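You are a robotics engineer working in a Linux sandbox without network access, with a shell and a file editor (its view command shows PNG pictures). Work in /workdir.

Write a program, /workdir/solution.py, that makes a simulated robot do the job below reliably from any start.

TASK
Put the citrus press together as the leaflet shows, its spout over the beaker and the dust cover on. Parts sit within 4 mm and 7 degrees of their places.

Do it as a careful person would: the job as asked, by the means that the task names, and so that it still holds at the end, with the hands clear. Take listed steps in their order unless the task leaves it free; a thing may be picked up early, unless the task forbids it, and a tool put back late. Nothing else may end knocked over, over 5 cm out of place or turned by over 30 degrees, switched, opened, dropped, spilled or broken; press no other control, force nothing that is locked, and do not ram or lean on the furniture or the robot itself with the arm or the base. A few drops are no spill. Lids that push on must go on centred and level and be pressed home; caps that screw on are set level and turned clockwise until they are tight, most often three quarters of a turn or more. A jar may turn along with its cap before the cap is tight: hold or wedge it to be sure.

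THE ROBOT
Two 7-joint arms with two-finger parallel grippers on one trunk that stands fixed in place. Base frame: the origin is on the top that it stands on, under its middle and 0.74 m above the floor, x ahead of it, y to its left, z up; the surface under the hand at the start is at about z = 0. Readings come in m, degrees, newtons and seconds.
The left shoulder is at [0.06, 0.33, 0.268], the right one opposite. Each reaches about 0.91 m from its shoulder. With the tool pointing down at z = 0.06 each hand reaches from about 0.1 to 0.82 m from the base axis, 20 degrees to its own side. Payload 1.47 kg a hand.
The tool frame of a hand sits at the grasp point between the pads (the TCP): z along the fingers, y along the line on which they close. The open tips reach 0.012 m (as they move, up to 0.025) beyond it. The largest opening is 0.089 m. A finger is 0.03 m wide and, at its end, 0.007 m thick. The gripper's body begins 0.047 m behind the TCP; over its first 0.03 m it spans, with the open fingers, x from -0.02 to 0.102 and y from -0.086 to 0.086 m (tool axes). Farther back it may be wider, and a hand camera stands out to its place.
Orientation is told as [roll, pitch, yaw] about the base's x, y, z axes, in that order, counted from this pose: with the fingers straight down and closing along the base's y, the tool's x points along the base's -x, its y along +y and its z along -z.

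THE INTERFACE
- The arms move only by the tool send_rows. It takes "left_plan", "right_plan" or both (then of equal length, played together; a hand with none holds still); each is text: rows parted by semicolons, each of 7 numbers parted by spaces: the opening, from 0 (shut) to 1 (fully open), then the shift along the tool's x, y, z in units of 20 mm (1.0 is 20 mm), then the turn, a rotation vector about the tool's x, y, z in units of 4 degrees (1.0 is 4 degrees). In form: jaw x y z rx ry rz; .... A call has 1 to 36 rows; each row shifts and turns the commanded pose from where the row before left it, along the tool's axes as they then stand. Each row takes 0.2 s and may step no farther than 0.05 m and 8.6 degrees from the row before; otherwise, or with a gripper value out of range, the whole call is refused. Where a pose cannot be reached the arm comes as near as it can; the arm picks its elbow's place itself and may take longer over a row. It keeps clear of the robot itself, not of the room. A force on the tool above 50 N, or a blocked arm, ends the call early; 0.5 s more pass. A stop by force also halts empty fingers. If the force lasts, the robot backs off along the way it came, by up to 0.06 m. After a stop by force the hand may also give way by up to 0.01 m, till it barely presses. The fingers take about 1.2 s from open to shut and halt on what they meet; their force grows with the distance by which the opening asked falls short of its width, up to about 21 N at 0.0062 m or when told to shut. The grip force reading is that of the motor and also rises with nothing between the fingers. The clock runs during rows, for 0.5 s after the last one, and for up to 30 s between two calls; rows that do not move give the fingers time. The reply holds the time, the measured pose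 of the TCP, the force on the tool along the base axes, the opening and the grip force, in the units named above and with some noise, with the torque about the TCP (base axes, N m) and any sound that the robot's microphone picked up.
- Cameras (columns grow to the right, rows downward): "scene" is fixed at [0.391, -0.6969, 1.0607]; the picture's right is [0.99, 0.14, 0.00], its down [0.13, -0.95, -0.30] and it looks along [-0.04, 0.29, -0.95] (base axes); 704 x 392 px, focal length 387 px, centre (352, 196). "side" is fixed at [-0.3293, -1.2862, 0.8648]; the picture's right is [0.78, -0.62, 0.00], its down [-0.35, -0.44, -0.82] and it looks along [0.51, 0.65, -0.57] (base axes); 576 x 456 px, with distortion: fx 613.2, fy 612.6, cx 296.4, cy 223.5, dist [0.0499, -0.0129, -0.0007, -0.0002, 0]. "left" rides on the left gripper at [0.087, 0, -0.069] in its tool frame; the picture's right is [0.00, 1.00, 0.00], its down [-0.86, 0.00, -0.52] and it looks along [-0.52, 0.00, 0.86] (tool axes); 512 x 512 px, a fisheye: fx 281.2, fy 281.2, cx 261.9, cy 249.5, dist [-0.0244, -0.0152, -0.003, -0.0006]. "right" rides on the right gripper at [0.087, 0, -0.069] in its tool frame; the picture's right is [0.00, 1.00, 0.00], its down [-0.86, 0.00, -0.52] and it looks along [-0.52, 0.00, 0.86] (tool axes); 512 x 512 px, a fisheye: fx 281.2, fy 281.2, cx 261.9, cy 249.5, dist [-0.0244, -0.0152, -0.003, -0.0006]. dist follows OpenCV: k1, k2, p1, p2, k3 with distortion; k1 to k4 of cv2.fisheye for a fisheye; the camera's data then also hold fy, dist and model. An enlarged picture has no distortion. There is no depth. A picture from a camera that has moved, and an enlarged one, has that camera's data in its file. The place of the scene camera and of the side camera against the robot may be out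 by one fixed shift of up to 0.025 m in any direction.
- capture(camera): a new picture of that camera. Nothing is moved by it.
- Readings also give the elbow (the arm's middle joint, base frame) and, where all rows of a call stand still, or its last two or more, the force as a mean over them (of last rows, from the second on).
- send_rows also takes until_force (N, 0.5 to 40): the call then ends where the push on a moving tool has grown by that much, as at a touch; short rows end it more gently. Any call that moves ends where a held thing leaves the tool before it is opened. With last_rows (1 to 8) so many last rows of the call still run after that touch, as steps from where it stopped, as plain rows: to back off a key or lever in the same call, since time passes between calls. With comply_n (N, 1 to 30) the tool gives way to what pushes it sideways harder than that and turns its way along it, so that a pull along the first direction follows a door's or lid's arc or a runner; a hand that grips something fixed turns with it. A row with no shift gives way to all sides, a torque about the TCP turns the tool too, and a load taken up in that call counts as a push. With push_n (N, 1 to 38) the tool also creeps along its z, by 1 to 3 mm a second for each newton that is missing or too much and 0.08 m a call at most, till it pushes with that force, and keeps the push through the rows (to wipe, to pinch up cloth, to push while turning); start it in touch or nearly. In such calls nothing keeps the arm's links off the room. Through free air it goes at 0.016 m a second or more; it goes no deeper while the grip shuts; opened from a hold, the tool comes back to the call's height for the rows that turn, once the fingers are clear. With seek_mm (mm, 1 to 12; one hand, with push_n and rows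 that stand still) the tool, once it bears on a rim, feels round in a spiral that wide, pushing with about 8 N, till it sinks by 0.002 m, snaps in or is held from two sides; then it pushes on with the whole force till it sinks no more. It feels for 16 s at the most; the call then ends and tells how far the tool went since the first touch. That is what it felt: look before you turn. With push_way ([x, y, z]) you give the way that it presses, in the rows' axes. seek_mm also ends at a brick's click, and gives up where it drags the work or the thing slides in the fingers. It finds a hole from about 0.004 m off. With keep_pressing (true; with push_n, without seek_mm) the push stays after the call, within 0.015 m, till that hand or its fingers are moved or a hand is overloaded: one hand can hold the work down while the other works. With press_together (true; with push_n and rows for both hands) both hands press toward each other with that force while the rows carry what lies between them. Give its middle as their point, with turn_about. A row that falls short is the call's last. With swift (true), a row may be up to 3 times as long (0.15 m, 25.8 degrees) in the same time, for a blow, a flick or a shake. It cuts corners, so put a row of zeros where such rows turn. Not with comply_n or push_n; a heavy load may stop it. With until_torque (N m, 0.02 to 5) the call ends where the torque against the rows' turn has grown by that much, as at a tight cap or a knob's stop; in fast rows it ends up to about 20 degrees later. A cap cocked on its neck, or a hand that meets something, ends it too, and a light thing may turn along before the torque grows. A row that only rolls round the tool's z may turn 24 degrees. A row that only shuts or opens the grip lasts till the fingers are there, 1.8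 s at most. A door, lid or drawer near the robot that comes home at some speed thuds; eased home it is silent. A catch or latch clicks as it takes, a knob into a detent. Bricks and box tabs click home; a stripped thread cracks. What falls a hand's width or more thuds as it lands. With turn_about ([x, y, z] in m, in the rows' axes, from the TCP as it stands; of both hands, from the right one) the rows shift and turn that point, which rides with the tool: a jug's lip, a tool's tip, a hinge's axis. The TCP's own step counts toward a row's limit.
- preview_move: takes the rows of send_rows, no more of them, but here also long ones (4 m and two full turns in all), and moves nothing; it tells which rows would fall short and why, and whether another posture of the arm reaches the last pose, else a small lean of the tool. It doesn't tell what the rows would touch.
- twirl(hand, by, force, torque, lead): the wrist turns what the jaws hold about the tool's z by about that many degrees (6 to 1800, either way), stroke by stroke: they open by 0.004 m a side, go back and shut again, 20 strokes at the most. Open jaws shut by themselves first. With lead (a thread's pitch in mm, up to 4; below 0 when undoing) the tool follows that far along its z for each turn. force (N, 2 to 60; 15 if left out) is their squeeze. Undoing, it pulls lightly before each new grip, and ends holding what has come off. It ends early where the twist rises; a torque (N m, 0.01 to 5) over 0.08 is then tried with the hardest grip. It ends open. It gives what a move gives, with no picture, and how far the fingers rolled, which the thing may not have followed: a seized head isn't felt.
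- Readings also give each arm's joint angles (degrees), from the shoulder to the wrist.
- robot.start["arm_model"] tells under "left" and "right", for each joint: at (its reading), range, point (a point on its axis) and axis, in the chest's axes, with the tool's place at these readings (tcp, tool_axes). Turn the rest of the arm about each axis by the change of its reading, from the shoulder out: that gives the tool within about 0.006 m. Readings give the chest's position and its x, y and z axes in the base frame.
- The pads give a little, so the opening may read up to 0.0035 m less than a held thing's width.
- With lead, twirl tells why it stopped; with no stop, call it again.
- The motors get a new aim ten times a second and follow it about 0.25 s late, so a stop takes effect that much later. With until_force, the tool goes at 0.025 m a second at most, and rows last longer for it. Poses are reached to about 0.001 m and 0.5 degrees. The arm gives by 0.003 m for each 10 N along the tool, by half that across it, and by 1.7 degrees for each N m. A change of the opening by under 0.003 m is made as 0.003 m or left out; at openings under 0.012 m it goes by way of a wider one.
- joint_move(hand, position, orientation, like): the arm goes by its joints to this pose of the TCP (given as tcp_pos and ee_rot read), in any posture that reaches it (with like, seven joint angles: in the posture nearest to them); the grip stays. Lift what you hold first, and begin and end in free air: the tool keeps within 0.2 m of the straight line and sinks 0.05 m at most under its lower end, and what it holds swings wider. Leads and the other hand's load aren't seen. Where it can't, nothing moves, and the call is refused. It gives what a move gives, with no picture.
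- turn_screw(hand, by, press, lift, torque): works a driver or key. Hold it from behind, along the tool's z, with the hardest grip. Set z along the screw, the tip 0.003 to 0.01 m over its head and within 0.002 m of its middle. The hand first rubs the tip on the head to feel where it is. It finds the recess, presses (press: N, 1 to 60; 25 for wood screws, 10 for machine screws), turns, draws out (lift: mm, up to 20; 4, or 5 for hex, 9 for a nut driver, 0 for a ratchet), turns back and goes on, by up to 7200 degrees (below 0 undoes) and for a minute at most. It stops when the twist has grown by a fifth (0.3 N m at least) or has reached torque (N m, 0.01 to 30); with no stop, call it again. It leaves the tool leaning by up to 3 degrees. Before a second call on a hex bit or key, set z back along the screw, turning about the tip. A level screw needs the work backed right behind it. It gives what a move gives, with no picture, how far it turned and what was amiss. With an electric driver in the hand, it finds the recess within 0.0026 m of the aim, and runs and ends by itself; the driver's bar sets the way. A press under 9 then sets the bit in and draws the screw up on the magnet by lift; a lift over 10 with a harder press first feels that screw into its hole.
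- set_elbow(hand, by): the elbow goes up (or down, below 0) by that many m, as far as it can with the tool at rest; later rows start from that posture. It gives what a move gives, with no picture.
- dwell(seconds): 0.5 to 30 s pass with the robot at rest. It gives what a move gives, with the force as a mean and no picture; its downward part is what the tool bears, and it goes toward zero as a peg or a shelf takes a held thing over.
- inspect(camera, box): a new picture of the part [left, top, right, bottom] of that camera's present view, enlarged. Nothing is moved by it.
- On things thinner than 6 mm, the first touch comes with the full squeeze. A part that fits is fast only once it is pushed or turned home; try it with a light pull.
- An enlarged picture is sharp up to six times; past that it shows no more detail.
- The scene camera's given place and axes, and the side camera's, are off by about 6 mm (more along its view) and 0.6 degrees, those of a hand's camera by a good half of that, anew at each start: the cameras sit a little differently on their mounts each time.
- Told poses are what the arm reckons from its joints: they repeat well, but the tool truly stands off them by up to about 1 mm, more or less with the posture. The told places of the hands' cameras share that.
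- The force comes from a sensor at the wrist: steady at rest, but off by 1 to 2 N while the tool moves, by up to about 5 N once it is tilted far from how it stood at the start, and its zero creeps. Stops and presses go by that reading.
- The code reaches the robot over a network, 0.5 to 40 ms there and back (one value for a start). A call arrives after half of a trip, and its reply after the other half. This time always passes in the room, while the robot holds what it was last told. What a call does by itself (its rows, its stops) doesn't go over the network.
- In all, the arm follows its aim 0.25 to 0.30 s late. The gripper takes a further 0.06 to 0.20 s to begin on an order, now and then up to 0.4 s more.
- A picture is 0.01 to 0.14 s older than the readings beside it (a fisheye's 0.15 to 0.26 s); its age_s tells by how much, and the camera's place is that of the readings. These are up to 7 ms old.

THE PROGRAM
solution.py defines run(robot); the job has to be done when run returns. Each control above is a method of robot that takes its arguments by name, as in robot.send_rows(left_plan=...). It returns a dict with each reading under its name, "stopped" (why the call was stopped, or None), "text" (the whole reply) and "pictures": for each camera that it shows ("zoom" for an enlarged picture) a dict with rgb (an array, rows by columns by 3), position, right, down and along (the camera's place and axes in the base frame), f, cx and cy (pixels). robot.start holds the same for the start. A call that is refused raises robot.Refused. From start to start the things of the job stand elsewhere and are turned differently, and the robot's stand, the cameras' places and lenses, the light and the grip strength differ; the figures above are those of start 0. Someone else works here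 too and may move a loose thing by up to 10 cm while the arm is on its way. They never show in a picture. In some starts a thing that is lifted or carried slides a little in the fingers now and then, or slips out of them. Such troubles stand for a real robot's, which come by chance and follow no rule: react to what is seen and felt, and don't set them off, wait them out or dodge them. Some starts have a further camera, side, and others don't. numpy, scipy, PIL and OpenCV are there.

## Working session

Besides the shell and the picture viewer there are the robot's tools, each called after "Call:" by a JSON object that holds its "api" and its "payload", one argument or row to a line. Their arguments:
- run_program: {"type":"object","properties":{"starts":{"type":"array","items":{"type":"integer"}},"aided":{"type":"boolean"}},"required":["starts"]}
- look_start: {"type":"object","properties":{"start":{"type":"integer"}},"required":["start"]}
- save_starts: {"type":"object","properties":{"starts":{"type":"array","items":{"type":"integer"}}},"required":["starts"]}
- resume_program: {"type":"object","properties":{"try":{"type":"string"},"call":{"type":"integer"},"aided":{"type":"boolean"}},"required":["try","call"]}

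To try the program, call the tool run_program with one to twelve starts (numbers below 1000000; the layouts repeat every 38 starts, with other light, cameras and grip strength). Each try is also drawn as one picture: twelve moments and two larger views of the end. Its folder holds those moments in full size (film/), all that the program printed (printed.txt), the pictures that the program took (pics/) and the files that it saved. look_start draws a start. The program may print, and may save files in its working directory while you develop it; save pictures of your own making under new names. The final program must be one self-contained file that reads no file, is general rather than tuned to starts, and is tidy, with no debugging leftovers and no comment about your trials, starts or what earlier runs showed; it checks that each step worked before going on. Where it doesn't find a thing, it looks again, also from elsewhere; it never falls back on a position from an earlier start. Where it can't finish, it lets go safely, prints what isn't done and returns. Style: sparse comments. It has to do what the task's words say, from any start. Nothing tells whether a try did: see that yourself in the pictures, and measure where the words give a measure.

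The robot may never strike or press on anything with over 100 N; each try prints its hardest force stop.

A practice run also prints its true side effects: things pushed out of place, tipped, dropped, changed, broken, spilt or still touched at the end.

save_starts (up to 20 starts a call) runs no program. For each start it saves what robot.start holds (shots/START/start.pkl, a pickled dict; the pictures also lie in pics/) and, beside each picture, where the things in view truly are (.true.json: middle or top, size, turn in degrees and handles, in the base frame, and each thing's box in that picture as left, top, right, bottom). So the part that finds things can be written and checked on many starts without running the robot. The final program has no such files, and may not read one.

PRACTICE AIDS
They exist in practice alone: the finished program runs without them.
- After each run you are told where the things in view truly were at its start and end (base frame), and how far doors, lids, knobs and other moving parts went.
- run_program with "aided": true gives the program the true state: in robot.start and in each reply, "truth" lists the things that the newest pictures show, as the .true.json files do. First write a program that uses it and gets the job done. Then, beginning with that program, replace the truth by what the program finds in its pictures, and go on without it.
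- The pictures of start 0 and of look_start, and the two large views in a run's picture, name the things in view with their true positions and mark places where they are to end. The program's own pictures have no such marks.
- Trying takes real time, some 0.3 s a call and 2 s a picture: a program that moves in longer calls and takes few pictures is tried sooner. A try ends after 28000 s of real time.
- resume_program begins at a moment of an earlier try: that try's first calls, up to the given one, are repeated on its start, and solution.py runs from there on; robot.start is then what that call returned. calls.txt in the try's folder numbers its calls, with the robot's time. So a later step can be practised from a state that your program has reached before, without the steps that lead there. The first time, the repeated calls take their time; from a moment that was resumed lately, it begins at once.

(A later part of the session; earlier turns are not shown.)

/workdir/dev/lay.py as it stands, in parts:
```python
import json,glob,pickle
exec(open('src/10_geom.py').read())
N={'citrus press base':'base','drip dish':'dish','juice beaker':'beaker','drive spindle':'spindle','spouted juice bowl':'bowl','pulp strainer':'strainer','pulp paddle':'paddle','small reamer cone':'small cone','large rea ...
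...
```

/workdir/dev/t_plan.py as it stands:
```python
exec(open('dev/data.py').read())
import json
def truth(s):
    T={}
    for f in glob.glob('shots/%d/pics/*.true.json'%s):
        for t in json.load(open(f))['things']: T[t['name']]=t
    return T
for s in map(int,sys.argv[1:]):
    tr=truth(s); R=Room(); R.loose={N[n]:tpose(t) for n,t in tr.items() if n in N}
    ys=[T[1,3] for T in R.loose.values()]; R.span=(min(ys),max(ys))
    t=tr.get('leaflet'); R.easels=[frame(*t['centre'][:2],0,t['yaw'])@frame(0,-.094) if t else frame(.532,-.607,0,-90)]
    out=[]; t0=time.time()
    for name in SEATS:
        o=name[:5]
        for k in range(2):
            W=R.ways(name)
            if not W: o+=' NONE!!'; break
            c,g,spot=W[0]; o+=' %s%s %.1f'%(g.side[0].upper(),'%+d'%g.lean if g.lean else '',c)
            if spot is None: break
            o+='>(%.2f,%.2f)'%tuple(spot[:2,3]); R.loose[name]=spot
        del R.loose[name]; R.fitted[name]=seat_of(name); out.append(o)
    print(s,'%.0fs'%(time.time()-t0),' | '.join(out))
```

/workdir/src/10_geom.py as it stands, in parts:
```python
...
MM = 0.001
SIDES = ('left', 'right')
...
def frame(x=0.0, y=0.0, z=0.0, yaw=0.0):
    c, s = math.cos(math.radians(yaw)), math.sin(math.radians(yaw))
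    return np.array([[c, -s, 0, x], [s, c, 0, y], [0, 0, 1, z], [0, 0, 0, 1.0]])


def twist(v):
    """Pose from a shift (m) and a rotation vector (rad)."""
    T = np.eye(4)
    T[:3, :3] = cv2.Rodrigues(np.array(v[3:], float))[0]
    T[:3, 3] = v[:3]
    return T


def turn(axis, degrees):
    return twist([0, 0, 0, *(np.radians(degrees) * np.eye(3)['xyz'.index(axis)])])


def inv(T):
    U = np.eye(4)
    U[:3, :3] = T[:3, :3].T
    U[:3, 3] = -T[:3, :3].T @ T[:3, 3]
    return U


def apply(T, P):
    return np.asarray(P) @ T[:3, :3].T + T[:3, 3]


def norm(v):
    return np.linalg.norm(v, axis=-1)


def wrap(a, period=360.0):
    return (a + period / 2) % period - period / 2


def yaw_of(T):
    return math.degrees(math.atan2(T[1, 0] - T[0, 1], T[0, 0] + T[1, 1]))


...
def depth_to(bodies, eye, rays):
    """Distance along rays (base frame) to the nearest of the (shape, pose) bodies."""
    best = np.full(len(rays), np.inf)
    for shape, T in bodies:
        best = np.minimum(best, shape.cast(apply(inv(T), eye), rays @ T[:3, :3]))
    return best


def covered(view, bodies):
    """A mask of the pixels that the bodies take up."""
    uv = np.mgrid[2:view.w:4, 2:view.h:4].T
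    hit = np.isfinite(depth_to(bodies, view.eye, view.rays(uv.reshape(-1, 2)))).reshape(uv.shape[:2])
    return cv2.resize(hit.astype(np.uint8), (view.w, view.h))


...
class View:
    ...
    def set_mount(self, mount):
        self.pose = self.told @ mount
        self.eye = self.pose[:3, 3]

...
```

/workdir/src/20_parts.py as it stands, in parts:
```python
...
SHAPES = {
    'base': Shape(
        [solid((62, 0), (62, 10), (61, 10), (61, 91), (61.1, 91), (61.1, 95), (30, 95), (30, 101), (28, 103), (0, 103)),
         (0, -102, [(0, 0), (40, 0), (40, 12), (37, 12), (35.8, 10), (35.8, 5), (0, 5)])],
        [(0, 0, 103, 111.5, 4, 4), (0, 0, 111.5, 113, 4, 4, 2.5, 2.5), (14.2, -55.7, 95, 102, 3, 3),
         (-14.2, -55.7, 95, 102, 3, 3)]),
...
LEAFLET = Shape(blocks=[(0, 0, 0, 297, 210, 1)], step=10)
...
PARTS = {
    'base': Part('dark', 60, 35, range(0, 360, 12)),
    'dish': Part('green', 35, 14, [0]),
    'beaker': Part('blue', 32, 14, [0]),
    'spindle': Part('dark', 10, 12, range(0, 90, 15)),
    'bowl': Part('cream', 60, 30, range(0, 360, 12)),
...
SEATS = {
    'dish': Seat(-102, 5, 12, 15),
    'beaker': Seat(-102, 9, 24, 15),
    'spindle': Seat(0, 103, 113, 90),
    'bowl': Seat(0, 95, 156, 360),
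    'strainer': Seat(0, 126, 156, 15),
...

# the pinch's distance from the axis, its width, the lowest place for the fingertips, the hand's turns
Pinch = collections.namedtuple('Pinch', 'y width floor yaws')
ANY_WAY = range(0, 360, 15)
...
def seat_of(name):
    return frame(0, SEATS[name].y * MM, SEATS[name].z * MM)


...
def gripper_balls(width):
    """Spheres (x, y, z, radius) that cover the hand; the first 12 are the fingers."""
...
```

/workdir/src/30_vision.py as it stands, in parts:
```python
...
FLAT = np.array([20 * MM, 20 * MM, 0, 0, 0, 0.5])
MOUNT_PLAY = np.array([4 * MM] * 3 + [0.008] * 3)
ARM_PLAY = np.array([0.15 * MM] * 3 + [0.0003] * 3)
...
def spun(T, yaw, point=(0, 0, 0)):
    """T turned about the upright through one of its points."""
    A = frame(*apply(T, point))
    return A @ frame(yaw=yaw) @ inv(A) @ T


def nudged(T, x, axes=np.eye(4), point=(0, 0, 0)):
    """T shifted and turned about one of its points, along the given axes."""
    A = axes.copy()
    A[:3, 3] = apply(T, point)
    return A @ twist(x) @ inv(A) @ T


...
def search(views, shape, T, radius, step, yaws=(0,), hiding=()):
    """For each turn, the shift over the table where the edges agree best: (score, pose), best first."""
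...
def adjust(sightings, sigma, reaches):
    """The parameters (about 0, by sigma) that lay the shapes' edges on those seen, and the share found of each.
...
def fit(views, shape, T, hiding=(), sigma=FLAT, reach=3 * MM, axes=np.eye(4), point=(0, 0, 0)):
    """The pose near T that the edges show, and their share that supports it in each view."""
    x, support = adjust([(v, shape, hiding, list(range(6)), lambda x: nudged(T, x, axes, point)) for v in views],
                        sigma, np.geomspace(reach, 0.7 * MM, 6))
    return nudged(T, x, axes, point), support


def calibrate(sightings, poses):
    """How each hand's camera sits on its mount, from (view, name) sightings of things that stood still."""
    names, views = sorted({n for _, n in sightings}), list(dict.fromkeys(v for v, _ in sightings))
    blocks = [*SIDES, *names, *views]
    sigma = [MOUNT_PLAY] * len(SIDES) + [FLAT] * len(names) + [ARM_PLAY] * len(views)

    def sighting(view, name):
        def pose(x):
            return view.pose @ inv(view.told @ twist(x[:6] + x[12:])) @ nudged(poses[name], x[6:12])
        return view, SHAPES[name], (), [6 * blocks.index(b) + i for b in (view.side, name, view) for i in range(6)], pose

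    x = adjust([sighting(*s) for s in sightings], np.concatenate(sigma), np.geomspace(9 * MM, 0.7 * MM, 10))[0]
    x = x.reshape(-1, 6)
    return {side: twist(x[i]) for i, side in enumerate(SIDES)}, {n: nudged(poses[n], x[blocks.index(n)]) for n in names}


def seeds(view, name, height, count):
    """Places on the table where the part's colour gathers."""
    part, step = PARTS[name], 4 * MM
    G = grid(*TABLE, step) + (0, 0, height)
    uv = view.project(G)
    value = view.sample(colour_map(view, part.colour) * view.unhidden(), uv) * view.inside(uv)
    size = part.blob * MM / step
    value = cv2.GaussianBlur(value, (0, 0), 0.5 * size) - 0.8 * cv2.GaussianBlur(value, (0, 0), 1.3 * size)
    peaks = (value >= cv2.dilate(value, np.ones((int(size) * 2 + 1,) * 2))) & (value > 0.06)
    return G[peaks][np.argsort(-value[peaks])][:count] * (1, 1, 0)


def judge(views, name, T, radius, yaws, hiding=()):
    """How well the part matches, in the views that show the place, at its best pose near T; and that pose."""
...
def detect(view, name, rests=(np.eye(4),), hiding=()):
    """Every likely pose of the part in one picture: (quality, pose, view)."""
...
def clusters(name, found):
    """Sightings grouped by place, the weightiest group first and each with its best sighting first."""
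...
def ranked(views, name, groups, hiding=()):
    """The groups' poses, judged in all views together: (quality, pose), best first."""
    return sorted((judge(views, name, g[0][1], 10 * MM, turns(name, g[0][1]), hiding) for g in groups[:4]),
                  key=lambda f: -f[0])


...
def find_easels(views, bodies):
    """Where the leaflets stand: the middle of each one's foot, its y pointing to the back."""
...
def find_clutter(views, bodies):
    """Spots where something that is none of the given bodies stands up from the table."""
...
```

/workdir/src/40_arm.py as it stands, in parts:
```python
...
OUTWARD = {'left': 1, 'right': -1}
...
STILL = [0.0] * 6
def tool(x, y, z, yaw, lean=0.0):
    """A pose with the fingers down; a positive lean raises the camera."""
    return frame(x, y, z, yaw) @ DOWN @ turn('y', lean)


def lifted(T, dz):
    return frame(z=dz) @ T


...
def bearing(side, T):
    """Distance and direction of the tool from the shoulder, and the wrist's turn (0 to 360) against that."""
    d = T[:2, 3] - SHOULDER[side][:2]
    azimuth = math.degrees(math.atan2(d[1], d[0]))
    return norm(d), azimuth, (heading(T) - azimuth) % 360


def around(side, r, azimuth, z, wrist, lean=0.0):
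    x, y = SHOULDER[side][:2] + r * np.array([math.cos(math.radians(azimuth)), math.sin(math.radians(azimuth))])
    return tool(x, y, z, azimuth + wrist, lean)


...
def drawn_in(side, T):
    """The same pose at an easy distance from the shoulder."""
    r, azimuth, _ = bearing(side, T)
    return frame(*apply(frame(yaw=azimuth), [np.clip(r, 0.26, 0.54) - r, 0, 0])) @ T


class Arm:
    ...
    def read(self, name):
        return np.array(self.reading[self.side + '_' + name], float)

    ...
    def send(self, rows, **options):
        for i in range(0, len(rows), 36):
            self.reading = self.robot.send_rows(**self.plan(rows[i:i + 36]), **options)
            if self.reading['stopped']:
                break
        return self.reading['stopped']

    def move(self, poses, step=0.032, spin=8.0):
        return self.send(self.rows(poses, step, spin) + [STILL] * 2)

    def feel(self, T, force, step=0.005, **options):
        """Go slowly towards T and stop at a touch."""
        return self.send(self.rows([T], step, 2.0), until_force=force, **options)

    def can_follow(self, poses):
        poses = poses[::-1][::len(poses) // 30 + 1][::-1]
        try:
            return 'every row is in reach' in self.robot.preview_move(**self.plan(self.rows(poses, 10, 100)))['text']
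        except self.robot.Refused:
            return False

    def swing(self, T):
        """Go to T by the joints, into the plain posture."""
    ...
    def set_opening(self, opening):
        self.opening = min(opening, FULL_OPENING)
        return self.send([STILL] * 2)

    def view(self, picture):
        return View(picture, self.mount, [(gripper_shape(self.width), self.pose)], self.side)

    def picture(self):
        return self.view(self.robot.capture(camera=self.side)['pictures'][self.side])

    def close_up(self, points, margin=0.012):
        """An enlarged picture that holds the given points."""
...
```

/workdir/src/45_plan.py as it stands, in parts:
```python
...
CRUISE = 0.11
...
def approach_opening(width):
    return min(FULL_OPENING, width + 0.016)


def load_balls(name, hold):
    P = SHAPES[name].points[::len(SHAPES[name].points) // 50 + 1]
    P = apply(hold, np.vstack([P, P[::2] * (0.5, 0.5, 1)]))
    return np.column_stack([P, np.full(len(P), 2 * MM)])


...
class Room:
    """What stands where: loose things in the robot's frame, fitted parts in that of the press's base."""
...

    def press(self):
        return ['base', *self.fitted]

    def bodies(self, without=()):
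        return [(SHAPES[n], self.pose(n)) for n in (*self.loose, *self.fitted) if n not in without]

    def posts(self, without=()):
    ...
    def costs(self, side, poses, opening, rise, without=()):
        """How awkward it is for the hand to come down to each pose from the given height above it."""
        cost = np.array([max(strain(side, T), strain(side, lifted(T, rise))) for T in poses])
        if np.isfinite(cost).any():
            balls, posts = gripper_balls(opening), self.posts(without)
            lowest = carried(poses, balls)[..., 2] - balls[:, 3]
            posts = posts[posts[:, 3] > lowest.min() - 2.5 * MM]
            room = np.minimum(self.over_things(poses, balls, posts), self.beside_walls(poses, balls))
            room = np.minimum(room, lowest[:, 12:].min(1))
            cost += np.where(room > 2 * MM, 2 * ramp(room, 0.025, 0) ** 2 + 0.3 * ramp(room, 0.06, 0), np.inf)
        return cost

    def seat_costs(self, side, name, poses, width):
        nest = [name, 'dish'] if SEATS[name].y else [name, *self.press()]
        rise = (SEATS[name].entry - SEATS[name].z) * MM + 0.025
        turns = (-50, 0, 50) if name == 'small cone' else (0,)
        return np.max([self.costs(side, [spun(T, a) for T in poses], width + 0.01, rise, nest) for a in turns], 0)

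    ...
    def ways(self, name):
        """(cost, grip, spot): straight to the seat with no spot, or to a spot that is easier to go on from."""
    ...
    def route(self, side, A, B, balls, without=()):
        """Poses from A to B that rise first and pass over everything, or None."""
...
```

View /workdir/tmp/a.png

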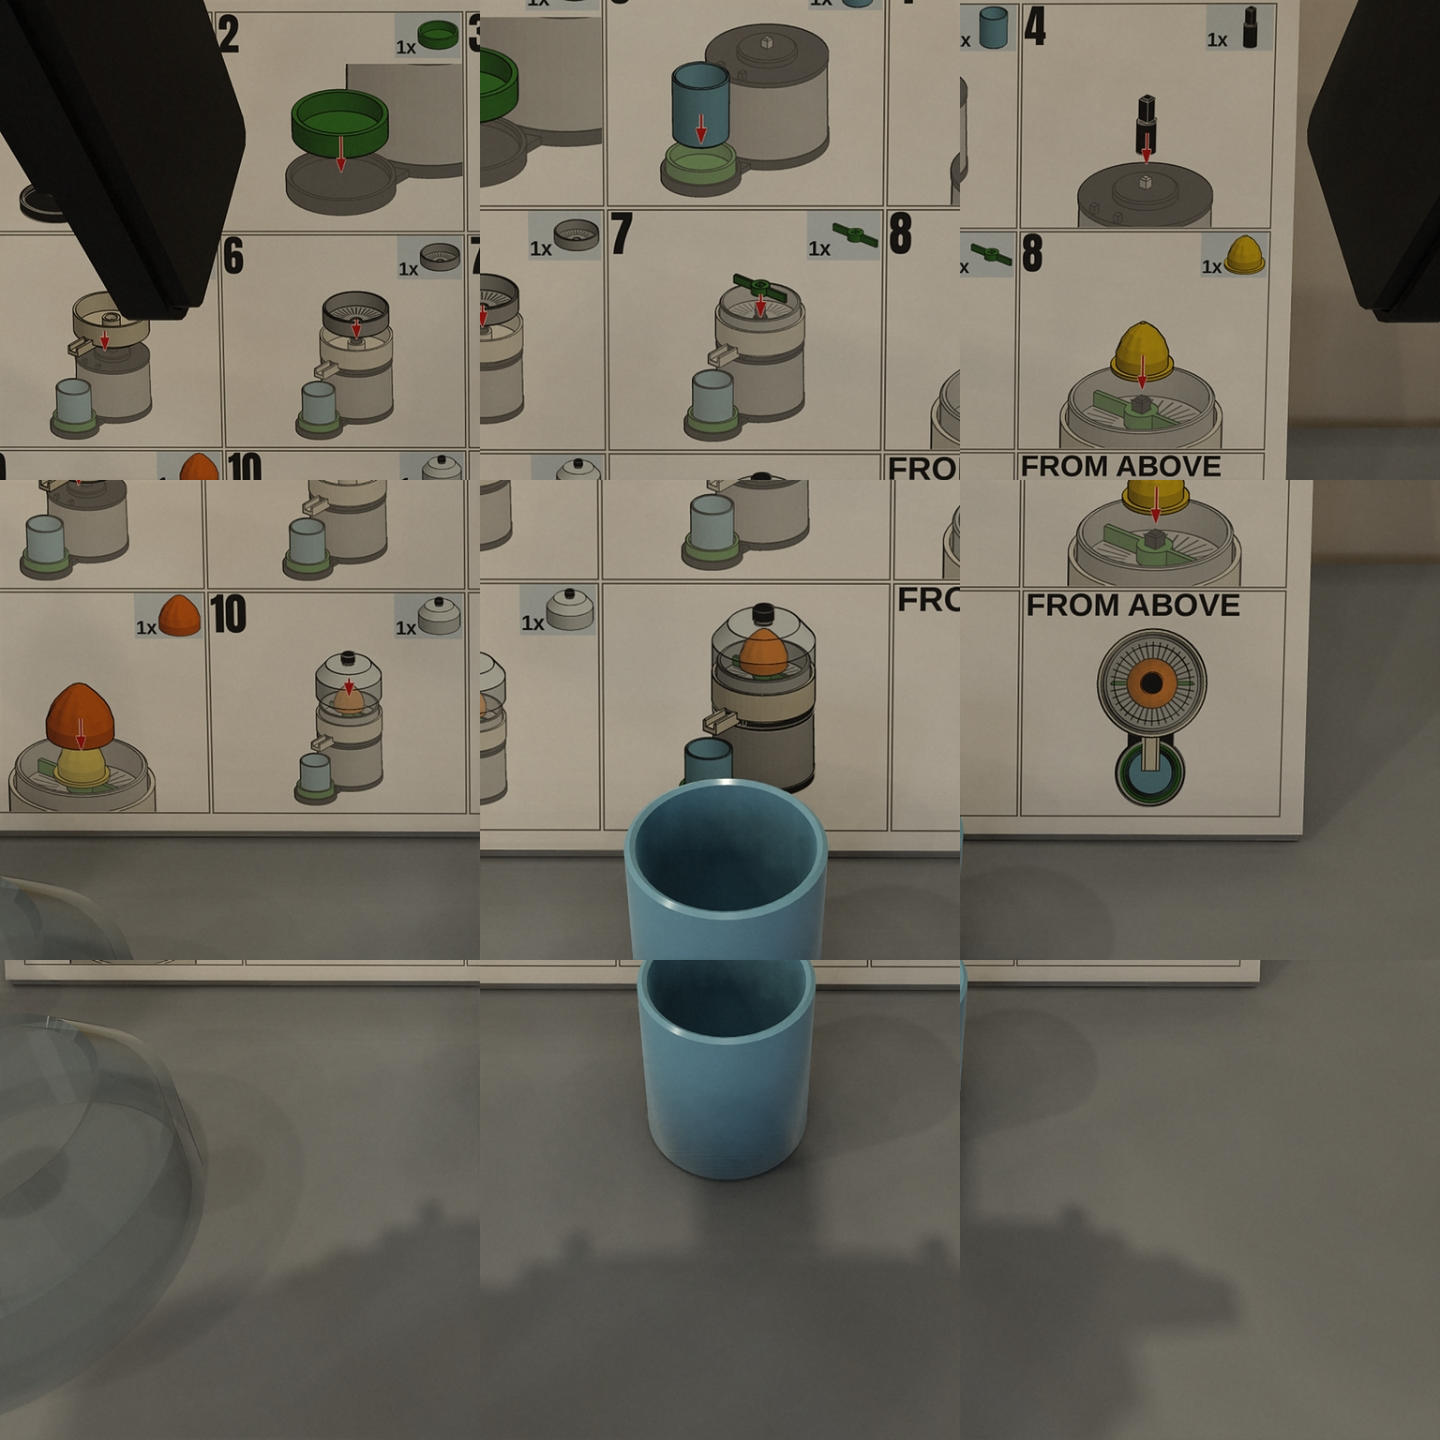

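```bash
cd /workdir; python dev/lay.py | cut -c1-200 | head -21
python - <<'E'
import re
p='src/10_geom.py'; s=open(p).read()
s=s.replace('''def covered(view, bodies):''','''class Group:
    """Bodies that are treated as one shape."""

    def __init__(self, bodies):
        self.bodies = bodies
        self.points = np.vstack([apply(T, shape.points) for shape, T in bodies])
        self.middle = (self.points.min(0) + self.points.max(0)) / 2

    def edges(self, eye):
        edges = [(*shape.edges(apply(inv(T), eye)), T) for shape, T in self.bodies]
        return np.vstack([apply(T, P) for P, _, T in edges]), np.vstack([D @ T[:3, :3].T for _, D, T in edges])

    def cast(self, eye, rays):
        return depth_to(self.bodies, eye, rays)


def covered(view, bodies):''')
open(p,'w').write(s)
p='src/30_vision.py'; s=open(p).read()
a=s.index('def calibrate('); b=s.index('def seeds(')
s=s[:a]+'''def calibrate(sightings, bodies, reach):
    """Corrections to the hand cameras' mounts and the bodies' poses, from (view, name) sightings of still things."""
    views = list(dict.fromkeys(v for v, _ in sightings))
    blocks = [*SIDES, *bodies, *views]
    sigma = [MOUNT_PLAY] * len(SIDES) + [FLAT] * len(bodies) + [ARM_PLAY] * len(views)

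    def sighting(view, name):
        def pose(x):
            return view.pose @ inv(view.pose @ twist(x[:6] + x[12:])) @ nudged(bodies[name][1], x[6:12])
        return view, bodies[name][0], (), [6 * blocks.index(b) + i for b in (view.side, name, view) for i in range(6)], pose

    x, support = adjust([sighting(*s) for s in sightings], np.concatenate(sigma), np.geomspace(reach, 0.7 * MM, 10))
    x = dict(zip(blocks, x.reshape(-1, 6)))
    return {s: twist(x[s]) for s in SIDES}, {n: nudged(T, x[n]) for n, (_, T) in bodies.items()}, support


'''+s[b:]
open(p,'w').write(s)
p='src/45_plan.py'; s=open(p).read()
s=s.replace("lowest.min() - 2.5 * MM]","lowest.min() - 1.5 * MM]")
s=s.replace('''    def press(self):
        return ['base', *self.fitted]
''','''    def press(self):
        return ['base', *self.fitted]

    def assembly(self):
        return Group([(SHAPES['base'], np.eye(4)), *((SHAPES[n], T) for n, T in self.fitted.items())])
''')
open(p,'w').write(s)
E
python dev/t_plan.py 0 1 2 3 4 5 6 7 8 9 10 11 12 13 14 15 16 17 18 19
```

```text
0 base(0.44,-0.29) L0.73 R0.38 tray L0.70 R0.28; dish 0.17/0.56; paddle 0.18/0.75; small cone 0.11/0.67 | pot 0.183 bowl | leaf 
1 base(0.43,0.09) L0.44 R0.56 tray L0.35 R0.51; strainer 0.16/0.71 | pot 9.0  | leaf [(0.099, 'cover'), (0.116, 'base')]
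2 base(0.54,0.08) L0.54 R0.63 tray L0.63 R0.71; strainer 0.15/0.53; large cone 0.12/0.57 | pot 9.0  | leaf [(0.129, 'cover'), (0.154, 'small cone')]
3 base(0.42,0.03) L0.47 R0.51 tray L0.39 R0.45; dish 0.20/0.50; strainer 0.16/0.64; small cone 0.15/0.55 | pot 9.0  | leaf [(0.042, 'spindle'), (0.103, 'beaker')]
4 base(0.41,0.04) L0.46 R0.51 tray L0.39 R0.44; dish 0.20/0.52 | pot 0.13 bowl | leaf [(0.088, 'cover'), (0.097, 'beaker')]
5 base(0.33,0.12) L0.34 R0.52 tray L0.39 R0.61; spindle 0.15/0.66 | pot 9.0  | leaf [(0.103, 'cover'), (0.183, 'paddle')]
6 base(0.44,-0.13) L0.60 R0.43 tray L0.52 R0.48 | pot 9.0  | leaf [(0.084, 'base'), (0.12, 'large cone')]
7 base(0.49,0.05) L0.51 R0.57 tray L0.42 R0.52; strainer 0.18/0.62; paddle 0.18/0.59 | pot 0.174 bowl | leaf [(0.1, 'cover'), (0.118, 'beaker')]
8 base(0.17,-0.03) L0.38 R0.32 tray L0.28 R0.42; dish 0.15/0.56; small cone 0.19/0.52; large cone 0.18/0.62 | pot 0.165 strainer | leaf [(0.17, 'cover'), (0.175, 'spindle')]
9 base(0.43,-0.01) L0.51 R0.49 tray L0.44 R0.42; strainer 0.19/0.54; paddle 0.18/0.49 | pot 9.0  | leaf [(0.1, 'large cone'), (0.113, 'cover')]
10 base(0.41,-0.00) L0.49 R0.48 tray L0.42 R0.41; small cone 0.15/0.64 | pot 9.0  | leaf [(0.102, 'cover'), (0.222, 'beaker')]
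11 base(0.41,0.01) L0.48 R0.49 tray L0.41 R0.42; beaker 0.16/0.50; spindle 0.10/0.58; large cone 0.18/0.63 | pot 0.145 strainer | leaf [(0.102, 'base'), (0.123, 'cover')]
12 base(0.42,0.11) L0.42 R0.57 tray L0.34 R0.51; spindle 0.19/0.57; small cone 0.17/0.61 | pot 9.0  | leaf [(0.102, 'beaker'), (0.109, 'cover')]
13 base(0.31,-0.36) L0.73 R0.25 tray L0.78 R0.35; spindle 0.18/0.62; paddle 0.14/0.74 | pot 0.129 strainer | leaf 
14 base(0.52,-0.22) L0.71 R0.47 tray L0.66 R0.37; dish 0.19/0.48; small cone 0.15/0.75 | pot 0.191 bowl | leaf 
15 base(0.55,0.05) L0.57 R0.62 tray L0.47 R0.55; large cone 0.18/0.58 | pot 0.133 strainer | leaf [(0.104, 'cover'), (0.162, 'small cone')]
16 base(0.42,-0.29) L0.72 R0.36 tray L0.70 R0.26; dish 0.11/0.67; small cone 0.19/0.79 | pot 0.15 bowl | leaf 
17 base(0.42,-0.09) L0.55 R0.43 tray L0.50 R0.34; large cone 0.20/0.46 | pot 0.189 strainer | leaf [(0.074, 'beaker'), (0.1, 'cover')]
18 base(0.44,0.09) L0.45 R0.57 tray L0.36 R0.51; spindle 0.14/0.70 | pot 9.0  | leaf [(0.071, 'paddle'), (0.083, 'base')]
19 base(0.46,0.06) L0.49 R0.56 tray L0.41 R0.49; paddle 0.20/0.59 | pot 9.0  | leaf [(0.066, 'beaker'), (0.086, 'cover')]
{'left': {'at': [39.79, -11.93, -1.27, 105.7, -0.26, 86.21, -141.45], 'range': [[-175.0, 175.0], [-116.0, 118.0], [-175.0, 175.0], [-3.0, 181.0], [-175.0, 175.0], [-95.0, 178.0], [-175.0, 175.0]], 'po
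0 2s dish L 1.0 | beake R 0.5 | spind R 0.3 | bowl R 0.2 | strai R 0.1 | paddl R-12 2.0 | small L-12 3.3>(0.32,-0.09) R 0.2 | large R 0.2 | cover R 0.1
1 1s dish R 0.7 | beake L 0.5 | spind L 0.1 | bowl L 0.1 | strai R 0.6 | paddl R 0.2 | small R 0.2 | large R 0.2 | cover L 0.0
2 2s dish L 1.7 | beake R-12 3.1>(0.30,0.02) L 1.1 | spind R 0.2 | bowl L 0.3 | strai R 0.1 | paddl L 0.3 | small L 0.4 | large L 0.4 | cover L 0.0
3 1s dish R 0.7 | beake R 0.4 | spind R 0.3 | bowl L 0.2 | strai R 0.1 | paddl L 0.2 | small L 0.2 | large L 0.2 | cover L 0.1
4 1s dish L 0.7 | beake R 0.4 | spind L 0.2 | bowl L 0.1 | strai R 0.1 | paddl L 0.2 | small R 0.4 | large L 0.2 | cover R 0.0
5 1s dish R 0.7 | beake R 0.3 | spind R 0.6 | bowl L 0.2 | strai L 0.2 | paddl R 0.2 | small L 0.2 | large L 0.2 | cover L 0.0
6 1s dish R 0.6 | beake R 0.3 | spind R 0.1 | bowl L 0.2 | strai R 0.2 | paddl R 0.2 | small L 0.2 | large R 0.2 | cover L 0.4
7 1s dish R 0.7 | beake R 0.3 | spind L 0.1 | bowl L 0.2 | strai R 0.1 | paddl L 0.3 | small R 0.2 | large L 0.2 | cover L 0.0
8 1s dish R 0.6 | beake R 0.2 | spind R 0.1 | bowl L 0.2 | strai R 0.1 | paddl R 0.3 | small L 0.3 | large L 0.2 | cover L 0.0
9 1s dish L 0.7 | beake L 0.4 | spind R 0.3 | bowl L 0.2 | strai R 0.1 | paddl L 0.3 | small R 0.3 | large R 0.2 | cover L 0.1
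10 1s dish R 0.7 | beake R 0.8 | spind L 0.2 | bowl L 0.2 | strai R 0.1 | paddl L-12 1.1 | small L 0.3 | large L 0.2 | cover R 0.0
11 1s dish R 0.7 | beake L 0.4 | spind L-12 2.8 | bowl L 0.2 | strai L 0.1 | paddl R 0.3 | small L 0.2 | large L 0.2 | cover R 0.0
12 1s dish R 0.7 | beake R 0.3 | spind R 0.1 | bowl L 0.2 | strai L 0.2 | paddl R 0.3 | small L 0.2 | large L 0.2 | cover L 0.0
13 1s dish R 0.6 | beake R 0.2 | spind L+12 1.6 | bowl R 0.1 | strai R 0.1 | paddl NONE!! | small R 0.2 | large R 0.2 | cover R-12 0.5
14 2s dish L 0.7 | beake R 0.4 | spind R 0.3 | bowl R 0.2 | strai R 0.1 | paddl R 0.5 | small L+12 2.6 | large R 0.2 | cover R 0.0
15 1s dish R 0.8 | beake L 0.3 | spind L 0.2 | bowl L 0.4 | strai R 0.1 | paddl L-12 1.4 | small R 1.0 | large L 0.3 | cover L 0.1
16 0s dish L+12 1.7 | beake R 0.6 | spind R 0.1 | bowl R 0.1 | strai R 0.2 | paddl R 0.3 | small R-12 1.5 | large R-12 0.6 | cover R 0.0
17 1s dish L 0.7 | beake R 0.4 | spind L 0.1 | bowl L 0.1 | strai R 0.1 | paddl R 0.3 | small L 0.2 | large L 0.2 | cover R 0.0
18 1s dish R 0.7 | beake L 0.3 | spind R+12 1.4 | bowl L 0.2 | strai L 0.2 | paddl R 0.3 | small R 0.3 | large L 0.2 | cover L 0.1
19 1s dish R 0.7 | beake R 0.5 | spind L 0.3 | bowl L 0.3 | strai R 0.1 | paddl L 0.3 | small L 0.2 | large R 0.2 | cover R 0.0
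```

```bash
cd /workdir; cat > src/50_job.py <<'E'


# ---------------------------------------------------------------- the job

HIGH = 0.33
IN_HAND = np.array([3 * MM, 0.5 * MM, 3 * MM, 0.02, 0.08, 0.05])
ON_SEAT = np.array([2 * MM, 2 * MM, 3 * MM, 0.03, 0.03, 0.1])


class Mishap(Exception):
    """A step did not work; a fresh look may mend it."""


class Load:
    def __init__(self, name, grip, hold):
        self.name, self.grip, self.hold = name, grip, hold
        self.bias = np.eye(4)


class Job:
    def __init__(self, robot):
        self.arms = {side: Arm(robot, side) for side in SIDES}
        self.room = Room()
        self.load = None

    # ------------------------------------------------------------ getting about

    def balls(self, arm):
        balls = gripper_balls(arm.width)
        return np.vstack([balls, load_balls(self.load.name, self.load.hold)]) if self.load else balls

    def path(self, arm, T):
        poses = self.room.route(arm.side, arm.pose, T, self.balls(arm))
        return poses if poses and arm.can_follow(poses) else None

    def go(self, arm, T):
        poses = self.path(arm, T)
        if not poses:
            raise Mishap('the %s arm has no way there' % arm.side)
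        arm.move(poses)

    def rise(self, arm):
        T = drawn_in(arm.side, arm.pose)
        if T[2, 3] < HIGH - 0.01:
            self.go(arm, lifted(T, HIGH - T[2, 3]))

    def park(self, arm):
        if not arm.parked:
            self.rise(arm)
            arm.swing(around(arm.side, 0.4, OUTWARD[arm.side] * 90, 0.35, 180))
            arm.parked = True

    def use(self, side):
        self.park(self.arms[SIDES[1 - SIDES.index(side)]])
        return self.arms[side]

    def approach(self, arm, T):
        """Bring the empty hand to T, in the plain posture."""
        self.rise(arm)
        r, azimuth, wrist = bearing(arm.side, T)
        arm.swing(around(arm.side, np.clip(r, 0.3, 0.48), azimuth, HIGH, wrist))
        self.go(arm, T)

    # ------------------------------------------------------------ looking

    def survey(self):
        views = []
        for side in SIDES:
            arm = self.use(side)
            for azimuth in (-55, 0, 55):
                arm.swing(around(side, 0.29, azimuth * OUTWARD[side], 0.36, 180, 20))
                tag('survey')
                views.append(arm.picture())
        groups = {name: clusters(name, [f for v in views for f in detect(v, name)]) for name in PARTS}
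        sure = {n: g[0] for n, g in groups.items() if g and len(g[0]) > 1 and n != 'base'}
        mounts = calibrate([(f[2], n) for n, g in sure.items() for f in g],
                           {n: (SHAPES[n], g[0][1]) for n, g in sure.items()}, 9 * MM)[0]
        for side, arm in self.arms.items():
            arm.mount = arm.mount @ mounts[side]
        for view in views:
            view.set_mount(self.arms[view.side].mount)
        for name in PARTS:
            found = ranked(views, name, groups[name])
            if found:
                self.room.loose[name] = found[0][1]
                note('found', name, [round(f[0], 2) for f in found], err(name, found[0][1]))
        bodies = self.room.bodies()
        self.room.easels = find_easels(views, bodies)
        self.room.clutter = find_clutter(views, bodies + [(LEAFLET, T @ turn('x', -30)) for T in self.room.easels])
        across = [T[1, 3] for T in self.room.loose.values()]
        self.room.span = min(across), max(across)

    def calibrate(self, arm):
        """Learn how the camera sits on the hand by looking at the press from several sides."""
        press, views = self.room.assembly(), []
        B, top = self.room.loose['base'], press.points[:, 2].max()
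        azimuth = bearing(arm.side, B)[1]
        for wrist, height, back, lean in ((90, 0.18, 0, 10), (90, 0.08, 0.03, 0), (180, 0.09, 0, 0),
                                          (270, 0.08, 0.03, 0), (270, 0.18, 0, 10)):
            T = tool(*B[:2, 3], top + height, azimuth + wrist, lean) @ frame(-back)
            if np.isfinite(self.room.costs(arm.side, [T], arm.opening, 0)[0]):
                (self.go if views else self.approach)(arm, T)
                tag('calib')
                views.append(arm.close_up(apply(B, press.points)))
        mounts, poses, support = calibrate([(v, 'base') for v in views], {'base': (press, B)}, 5 * MM)
        note('calibrated', arm.side, support.round(2), show(mounts[arm.side]), err('base', poses['base']))
        arm.mount, arm.calibrated = arm.mount @ mounts[arm.side], True
        self.room.loose['base'] = poses['base']

    def look_at(self, arm, name, radius):
        T, hiding = self.room.loose[name], self.room.bodies([name])
        tag('look ' + name)
        view = arm.close_up(apply(T, SHAPES[name].points), radius + 0.006)
        yaws = (-8, -4, 0, 4, 8) if len(PARTS[name].yaws) > 1 else (0,)
        quality, U = judge([view], name, T, radius, yaws, hiding)
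        note('look', name, round(quality, 2), show(inv(T) @ U), err(name, U))
        if quality < 0.25:
            raise Mishap('the %s is not where it was' % name)
        self.room.loose[name] = U
        return U

    def look_at_press(self, arm, anchor):
        room, press = self.room, self.room.assembly()
        B = room.loose['base']
        hiding = room.bodies(room.press())
        if self.load:
            hiding.append((SHAPES[self.load.name], arm.pose @ self.load.hold))
        tag('press')
        view = arm.close_up(apply(B, press.points))
        U, support = fit([view], press, search([view], press, B, 6 * MM, 1.5 * MM, (-3, 0, 3), hiding)[0][1], hiding)
        note('press', support.round(2), show(inv(B) @ U), err('base', U))
        if support[0] < 0.3:
            raise Mishap('the press is not where it was')
        room.loose['base'] = U
        if anchor in room.fitted:
            T, support = fit([view], SHAPES[anchor], room.pose(anchor), hiding + room.bodies([anchor]), reach=1.5 * MM)
            note('  anchor', anchor, support.round(2), show(inv(room.pose(anchor)) @ T))
        return view

    def look_at_load(self, arm):
        load = self.load
        T = arm.pose @ load.hold
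        tag('load ' + load.name)
        view = arm.close_up(apply(T, SHAPES[load.name].points))
        U, support = fit([view], SHAPES[load.name], T @ load.bias, (), IN_HAND, 3 * MM, arm.pose, inv(load.hold)[:3, 3])
        hold = inv(arm.pose) @ U @ inv(load.bias)
        note('load', load.name, support.round(2), 'width %.1f' % (arm.width / MM), show(inv(load.hold) @ hold), err(load.name, arm.pose @ hold))
        if support[0] < 0.3:
            raise Mishap('the %s is not in the hand as it was' % load.name)

    # ------------------------------------------------------------ handling

    def take(self, arm, name, grip):
        room, shape = self.room, SHAPES[name]
        arm.opening = approach_opening(grip.width)
        self.approach(arm, lifted(room.loose[name] @ grip.tool, CRUISE))
        T = self.look_at(arm, name, 12 * MM)
        tips = apply(T @ grip.tool, gripper_balls(grip.width)[:12, :3])[:, 2].min() - 4 * MM
        clear = apply(T, shape.points)[:, 2].max() - tips + 0.012
        arm.move([lifted(T @ grip.tool, clear)])
        T = self.look_at(arm, name, 4 * MM)
        arm.move([lifted(T @ grip.tool, clear - 0.005)])
        if arm.feel(T @ grip.tool, 5, 0.003):
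            raise Mishap('the fingers met something beside the %s' % name)
        arm.set_opening(0)
        note('closed on', name, 'width %.1f' % (arm.width / MM), 'off', show(inv(T @ grip.tool) @ arm.pose), arm.read('ft_force'))
        if not -4.5 * MM < arm.width - grip.width < 3 * MM:
            raise Mishap('the fingers missed the %s' % name)
        tag('ref ' + name)
        view = arm.close_up(apply(T, shape.points))
        U, support = fit([view], shape, T, room.bodies([name]), reach=2 * MM)
        self.load = Load(name, grip, inv(arm.pose) @ U)
        self.load.bias = inv(U) @ fit([view], shape, U, room.bodies([name]), IN_HAND, 3 * MM, arm.pose, inv(self.load.hold)[:3, 3])[0]
        note('ref', support.round(2), show(inv(arm.pose) @ T, inv(arm.pose) @ U), 'bias', show(self.load.bias))
        del room.loose[name]
        arm.move([lifted(arm.pose, 0.03)], step=0.012)

    def release(self, arm, rise):
        arm.set_opening(self.load.grip.width + 0.01)
        self.load = None
        arm.move([lifted(arm.pose, rise)], step=0.012)

    def set_down(self, arm, spot):
        name, hold = self.load.name, self.load.hold
        poses = [spot @ frame(yaw=yaw) @ inv(hold) for yaw in ANY_WAY]
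        goal = poses[int(np.argmin(self.room.costs(arm.side, poses, approach_opening(self.load.grip.width), CRUISE)))]
        self.go(arm, lifted(goal, 0.03))
        self.look_at_load(arm)
        arm.move([lifted(goal, 0.01)])
        arm.feel(lifted(goal, -0.005), 3, 0.0015)
        self.room.loose[name] = goal @ hold
        self.release(arm, 0.05)

    def fit_on(self, arm):
        room, load = self.room, self.load
        name, seat = load.name, SEATS[load.name]
        turns = [frame(yaw=yaw) for yaw in range(0, 360, seat.period)]
        costs = room.seat_costs(arm.side, name, [room.seat(name) @ R @ inv(load.hold) for R in turns], load.grip.width)
        R = turns[int(np.argmin(costs))]
        entry = (seat.entry - seat.z) * MM
        goal = room.seat(name) @ R @ inv(load.hold)
        radius = norm(SHAPES[name].points[:, :2]).max()
        self.go(arm, lifted(goal, entry + 0.035) @ frame(-min(0.07, 1.3 * radius)) if not seat.y else lifted(goal, entry + 0.05))
        self.look_at_press(arm, ANCHORS[name])
        goal = room.seat(name) @ R @ inv(load.hold)
        arm.move([lifted(goal, entry + 0.035), lifted(goal, entry + 0.01)])
        self.look_at_load(arm)
        arm.move([lifted(goal, entry + 0.004)])
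        note('over', name, show(inv(lifted(goal, entry + 0.004)) @ arm.pose), arm.read('ft_force'))
        arm.feel(lifted(goal, -0.005), 4, 0.0015)
        short = arm.pose[2, 3] - goal[2, 3]
        note('touch', name, 'short %.1f' % (short / MM), arm.read('ft_force'), arm.read('wrist_torque'), err(name, arm.pose @ load.hold))
        if name == 'small cone' and short > 3 * MM:
            start = arm.pose
            for a in range(-48, 49, 6):
                arm.move([lifted(arm.pose, 0.002), lifted(spun(goal, a), short + 0.002)], spin=6)
                arm.feel(lifted(spun(goal, a), -0.005), 4, 0.001)
                note('  turn', a, '%.1f' % ((arm.pose[2, 3] - goal[2, 3]) / MM), arm.read('ft_force'))
                if arm.pose[2, 3] < start[2, 3] - 4 * MM:
                    break
        arm.send([STILL] * 5, push_n=10)
        note('pushed', name, 'short %.1f' % ((arm.pose[2, 3] - goal[2, 3]) / MM), arm.read('ft_force'), err(name, arm.pose @ load.hold))
        room.fitted[name] = seat_of(name) @ R
        self.release(arm, 0.07)
        view = self.look_at_press(arm, None)
        T, support = fit([view], SHAPES[name], room.pose(name), room.bodies([name]), ON_SEAT)
        note('SEATED', name, support.round(2), show(inv(room.pose(name)) @ T), err(name, room.pose(name)), rel(name))

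    def bring(self, name):
        for _ in range(3):
            cost, grip, spot = self.room.ways(name)[0]
            note('WAY', name, round(cost, 1), grip.side, grip.lean, spot is not None and spot[:2, 3].round(2))
            arm = self.use(grip.side)
            if spot is None and not arm.calibrated:
                self.calibrate(arm)
            self.take(arm, name, grip)
            if spot is None:
                return self.fit_on(arm)
            self.set_down(arm, spot)

    def work(self):
        for arm in self.arms.values():
            arm.move([lifted(arm.pose, 0.38 - arm.pose[2, 3])])
        self.survey()
        for name in SEATS:
            self.bring(name)
        for arm in self.arms.values():
            self.rise(arm)


def run(robot):
    robot = spy(robot)
    job = Job(robot)
    try:
        job.work()
    except Mishap as mishap:
        print('Not done:', mishap)
E
python - <<'E'
p='src/20_parts.py'; s=open(p).read()
s=s.replace('''# the pinch's distance''','''ANCHORS = {'dish': 'base', 'beaker': 'dish', 'spindle': 'base', 'bowl': 'spindle', 'strainer': 'spindle',
           'paddle': 'spindle', 'small cone': 'spindle', 'large cone': 'small cone', 'cover': 'strainer'}

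# the pinch's distance''')
open(p,'w').write(s)
E
cat > dev/hook.py <<'E'

import pickle as _pk, os as _os, time as _time
_N={'citrus press base':'base','drip dish':'dish','juice beaker':'beaker','drive spindle':'spindle','spouted juice bowl':'bowl','pulp strainer':'strainer','pulp paddle':'paddle','small reamer cone':'small cone','large reamer cone':'large cone','dust cover':'cover'}
_S=None
class Spy:
    def __init__(s,robot,keep=True):
        s._r=robot; s.start=robot.start; s.Refused=robot.Refused; s.truth={t['name']:t for t in robot.start.get('truth',[])}; s.n=0; s.last=robot.start; s.keep=keep; s.tag=''
    def __getattr__(s,name):
        f=getattr(s._r,name)
        def g(**kw):
            try: r=f(**kw)
            except s.Refused as e:
                s.n+=1; print('   [%d] %s REFUSED %s'%(s.n,name,str(e)[:200])); raise
            s.n+=1
            for t in r.get('truth',[]):
                o=s.truth.get(t['name'])
                if o and t['name'] in _N and 'centre' in t and _os.environ.get('X') and norm(np.array(o['centre'])-t['centre'])>0.004: print('   [%d] truth moved'%s.n,t['name'],o['centre'],t['centre'])
                s.truth[t['name']]=t
            if 'left_tcp_pos' in r: s.last=r
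            if name=='preview_move' and 'every row is in reach' not in r['text']: print('   [%d] preview'%s.n,r['text'][:260].replace('\n',' '))
            if r.get('pictures') and s.keep:
                for k,p in r['pictures'].items():
                    q=dict(p); q['png']=cv2.imencode('.png',p['rgb'])[1]; del q['rgb']
                    _pk.dump(dict(pic=q,cam=kw.get('camera'),truth=dict(s.truth),tag=s.tag,reading={a:b for a,b in s.last.items() if a.startswith(('left_','right_'))}),open('v%04d.pkl'%s.n,'wb'))
            if r.get('stopped') and not ('until_force' in kw and 'left the tool' not in r['stopped'] and _os.environ.get('Q')): print('   [%d t=%s] %s STOP %s'%(s.n,r.get('t'),name,r['stopped'][:150]))
            if 'heard' in r: print('   [%d] heard'%s.n,r['heard'])
            return r
        return g
def spy(robot):
    global _S
    np.set_printoptions(precision=2,suppress=True,linewidth=200)
    _S=Spy(robot); return _S
def tag(t): _S.tag=t
def note(*a): print('[%d %.0fs]'%(_S.n,_S.last['t']),*a,flush=True)
def show(T,U=None):
    if U is not None: return '(%.1f %.1f %.1f|%.1f %.1f %.1f)'%(*((U[:3,3]-T[:3,3])/MM),*Rotation.from_matrix(U[:3,:3]@T[:3,:3].T).as_rotvec(degrees=True))
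    return '(%.1f %.1f %.1f|%.1f %.1f %.1f)'%(*(T[:3,3]/MM),*Rotation.from_matrix(T[:3,:3]).as_rotvec(degrees=True))
def _true(name):
    for n,t in _S.truth.items():
        if _N.get(n)==name: return frame(*t['centre'][:2],t['foot_top_z'][0],t['yaw'])@frame(0,{'base':.04,'bowl':.019}.get(name,0)),t
    return None,None
def err(name,T):
    U,t=_true(name)
    if U is None: return ''
    per={'base':360,'bowl':360,'paddle':180,'spindle':90}.get(name)
    return 'ERR[%.1f %.1f %.1f%s%s]'%(*((T[:3,3]-U[:3,3])/MM),' y%.1f'%wrap(yaw_of(T)-yaw_of(U),per) if per else '',' tilt%d'%t['tilt'] if t['tilt'] else '')
def rel(name):
    U,t=_true(name); B,_=_true('base')
    if U is None or B is None: return ''
    D=inv(B)@U
    return 'REL[%.1f %.1f %.1f y%.0f t%d]'%(*(D[:3,3]/MM),yaw_of(D),t['tilt'])
E
cat > dev/build.sh <<'E'
#!/bin/bash
cd /workdir; cat src/10_geom.py src/20_parts.py src/30_vision.py src/40_arm.py src/45_plan.py dev/hook.py src/5*.py > solution.py; python -m py_compile solution.py && python -m pyflakes solution.py 2>/dev/null; wc -l solution.py
E
chmod +x dev/build.sh; dev/build.sh
```

```text
1352 solution.py
```

Call:
{"api": "run_program", "payload": {
  "starts": [4],
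  "aided": true
}}

```text
start 4: the program ran to its end; ended at 80 s after 48 calls; force stops 0; side effects: none; picture: runs/009_start4/film.png
truly, at the start (base frame, m): citrus press base middle [0.375, 0.034, 0.057], turned -86.0 degrees; drip dish middle [0.186, -0.171, 0.01], turned 157.0 degrees; juice beaker middle [0.422, -0.349, 0.033], turned -54.0 degrees; drive spindle middle [0.235, -0.019, 0.027], turned -157.0 degrees; spouted juice bowl middle [0.46, 0.287, 0.023], turned -8.0 degrees; pulp strainer middle [0.282, 0.222, 0.015], turned -94.0 degrees; pulp paddle middle [0.155, 0.057, 0.006], turned 139.0 degrees; small reamer cone middle [0.333, -0.114, 0.019], turned 95.0 degrees; large reamer cone middle [0.309, -0.239, 0.024], turned 173.0 degrees; dust cover middle [0.435, -0.155, 0.043], turned -90.0 degrees; leaflet middle [0.617, -0.284, 0.133], turned -91.0 degrees; paprika pot middle [0.335, 0.43, 0.043], turned -82.0 degrees; oregano pot middle [0.425, 0.43, 0.043], turned -85.0 degrees
truly, at the end (base frame, m): citrus press base middle [0.375, 0.034, 0.057], turned -86.0 degrees; drip dish middle [0.186, -0.171, 0.01], turned 157.0 degrees; juice beaker middle [0.422, -0.349, 0.033], turned -54.0 degrees; drive spindle middle [0.235, -0.019, 0.027], turned -157.0 degrees; spouted juice bowl middle [0.46, 0.287, 0.023], turned -8.0 degrees; pulp strainer middle [0.282, 0.222, 0.015], turned -94.0 degrees; pulp paddle middle [0.155, 0.057, 0.006], turned 139.0 degrees; small reamer cone middle [0.333, -0.114, 0.019], turned 95.0 degrees; large reamer cone middle [0.309, -0.239, 0.024], turned 173.0 degrees; dust cover middle [0.435, -0.155, 0.043], turned -90.0 degrees; brown mailer left front ear middle [0.021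, -0.691, 0.002], turned to -0.0 degrees (shut 90.0, open 0.0); brown mailer left outer wall middle [0.104, -0.682, 0.002], turned to -0.0 degrees (shut 90.0, open 0.0); brown mailer front wall middle [0.02, -0.8, 0.002], turned to 0.0 degrees (shut 90.0, open 0.0); brown mailer middle [0.104, -0.8, 0.002], turned -90.0 degrees; brown mailer left wall top middle [0.104, -0.649, 0.002], turned to 0.0 degrees (shut 90.0, open 0.0); brown mailer left inner wall middle [0.104, -0.617, 0.002], turned to 0.0 degrees (shut 90.0, open 0.0)
truly, parts that move: brown mailer left outer wall turns from 90 (shut) to 0 (open) degrees: -0 at the start, -0 to -0 on the way, -0 at the end; brown mailer front wall turns from 90 (shut) to 0 (open) degrees: 0 at the start, 0 to 0 on the way, 0 at the end; brown mailer left wall top turns from 90 (shut) to 0 (open) degrees: 0 at the start, 0 to 0 on the way, 0 at the end; brown mailer left inner wall turns from 90 (shut) to 0 (open) degrees: 0 at the start, 0 to 0 on the way, 0 at the end; brown mailer left back ear turns from 90 (shut) to 0 (open) degrees: 0 at the start, 0 to 0 on the way, 0 at the end; brown mailer left front ear turns from 90 (shut) to 0 (open) degrees: -0 at the start, -0 to -0 on the way, -0 at the end; brown mailer left lid wing turns from 90 (shut) to 0 (open) degrees: 0 at the start, 0 to 0 on the way, 0 at the end
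[24 31s] found base [np.float64(0.39)] ERR[2.1 0.7 0.0 y-0.2]
[24 31s] found dish [np.float64(0.33), np.float64(0.05), np.float64(0.05), np.float64(0.0)] ERR[1.8 -2.6 0.0]
[24 31s] found beaker [np.float64(0.4), np.float64(0.18)] ERR[2.6 -0.2 0.0]
[24 31s] found spindle [np.float64(0.36), np.float64(0.22), np.float64(0.06), np.float64(0.05)] ERR[1.6 0.3 0.0 y-2.5]
[24 31s] found bowl [np.float64(0.5), 0.0] ERR[2.4 2.2 0.0 y0.7]
[24 31s] found strainer [np.float64(0.38), np.float64(0.06), np.float64(0.04)] ERR[1.3 1.9 0.0]
[24 31s] found paddle [np.float64(0.37), np.float64(0.07), np.float64(0.05), np.float64(0.01)] ERR[1.6 1.2 0.0 y0.4]
[24 31s] found small cone [np.float64(0.33), np.float64(0.09), np.float64(0.04), np.float64(0.03)] ERR[2.5 -0.2 0.0]
[24 31s] found large cone [np.float64(0.32), np.float64(0.15), np.float64(0.09), np.float64(0.06)] ERR[2.5 -1.8 0.0]
[24 31s] found cover [np.float64(0.3)] ERR[2.0 0.6 0.0]
[24 31s] WAY dish 0.7 left 0 False
[43 74s] calibrated left [0.78 0.72 0.76 0.73 0.8 ] (2.4 -2.1 2.7|-0.3 -0.3 0.2) ERR[-0.2 0.8 0.0 y-0.4]
   [48] preview left hand would fall short: row 4, 5, 6, 7, 8, 9, 10, 11 (row 4: the arm would meet the other arm; short by 0.006 m and 0.0 degrees; another posture of the arm reaches the last pose)
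Not done: the left arm has no way there
```

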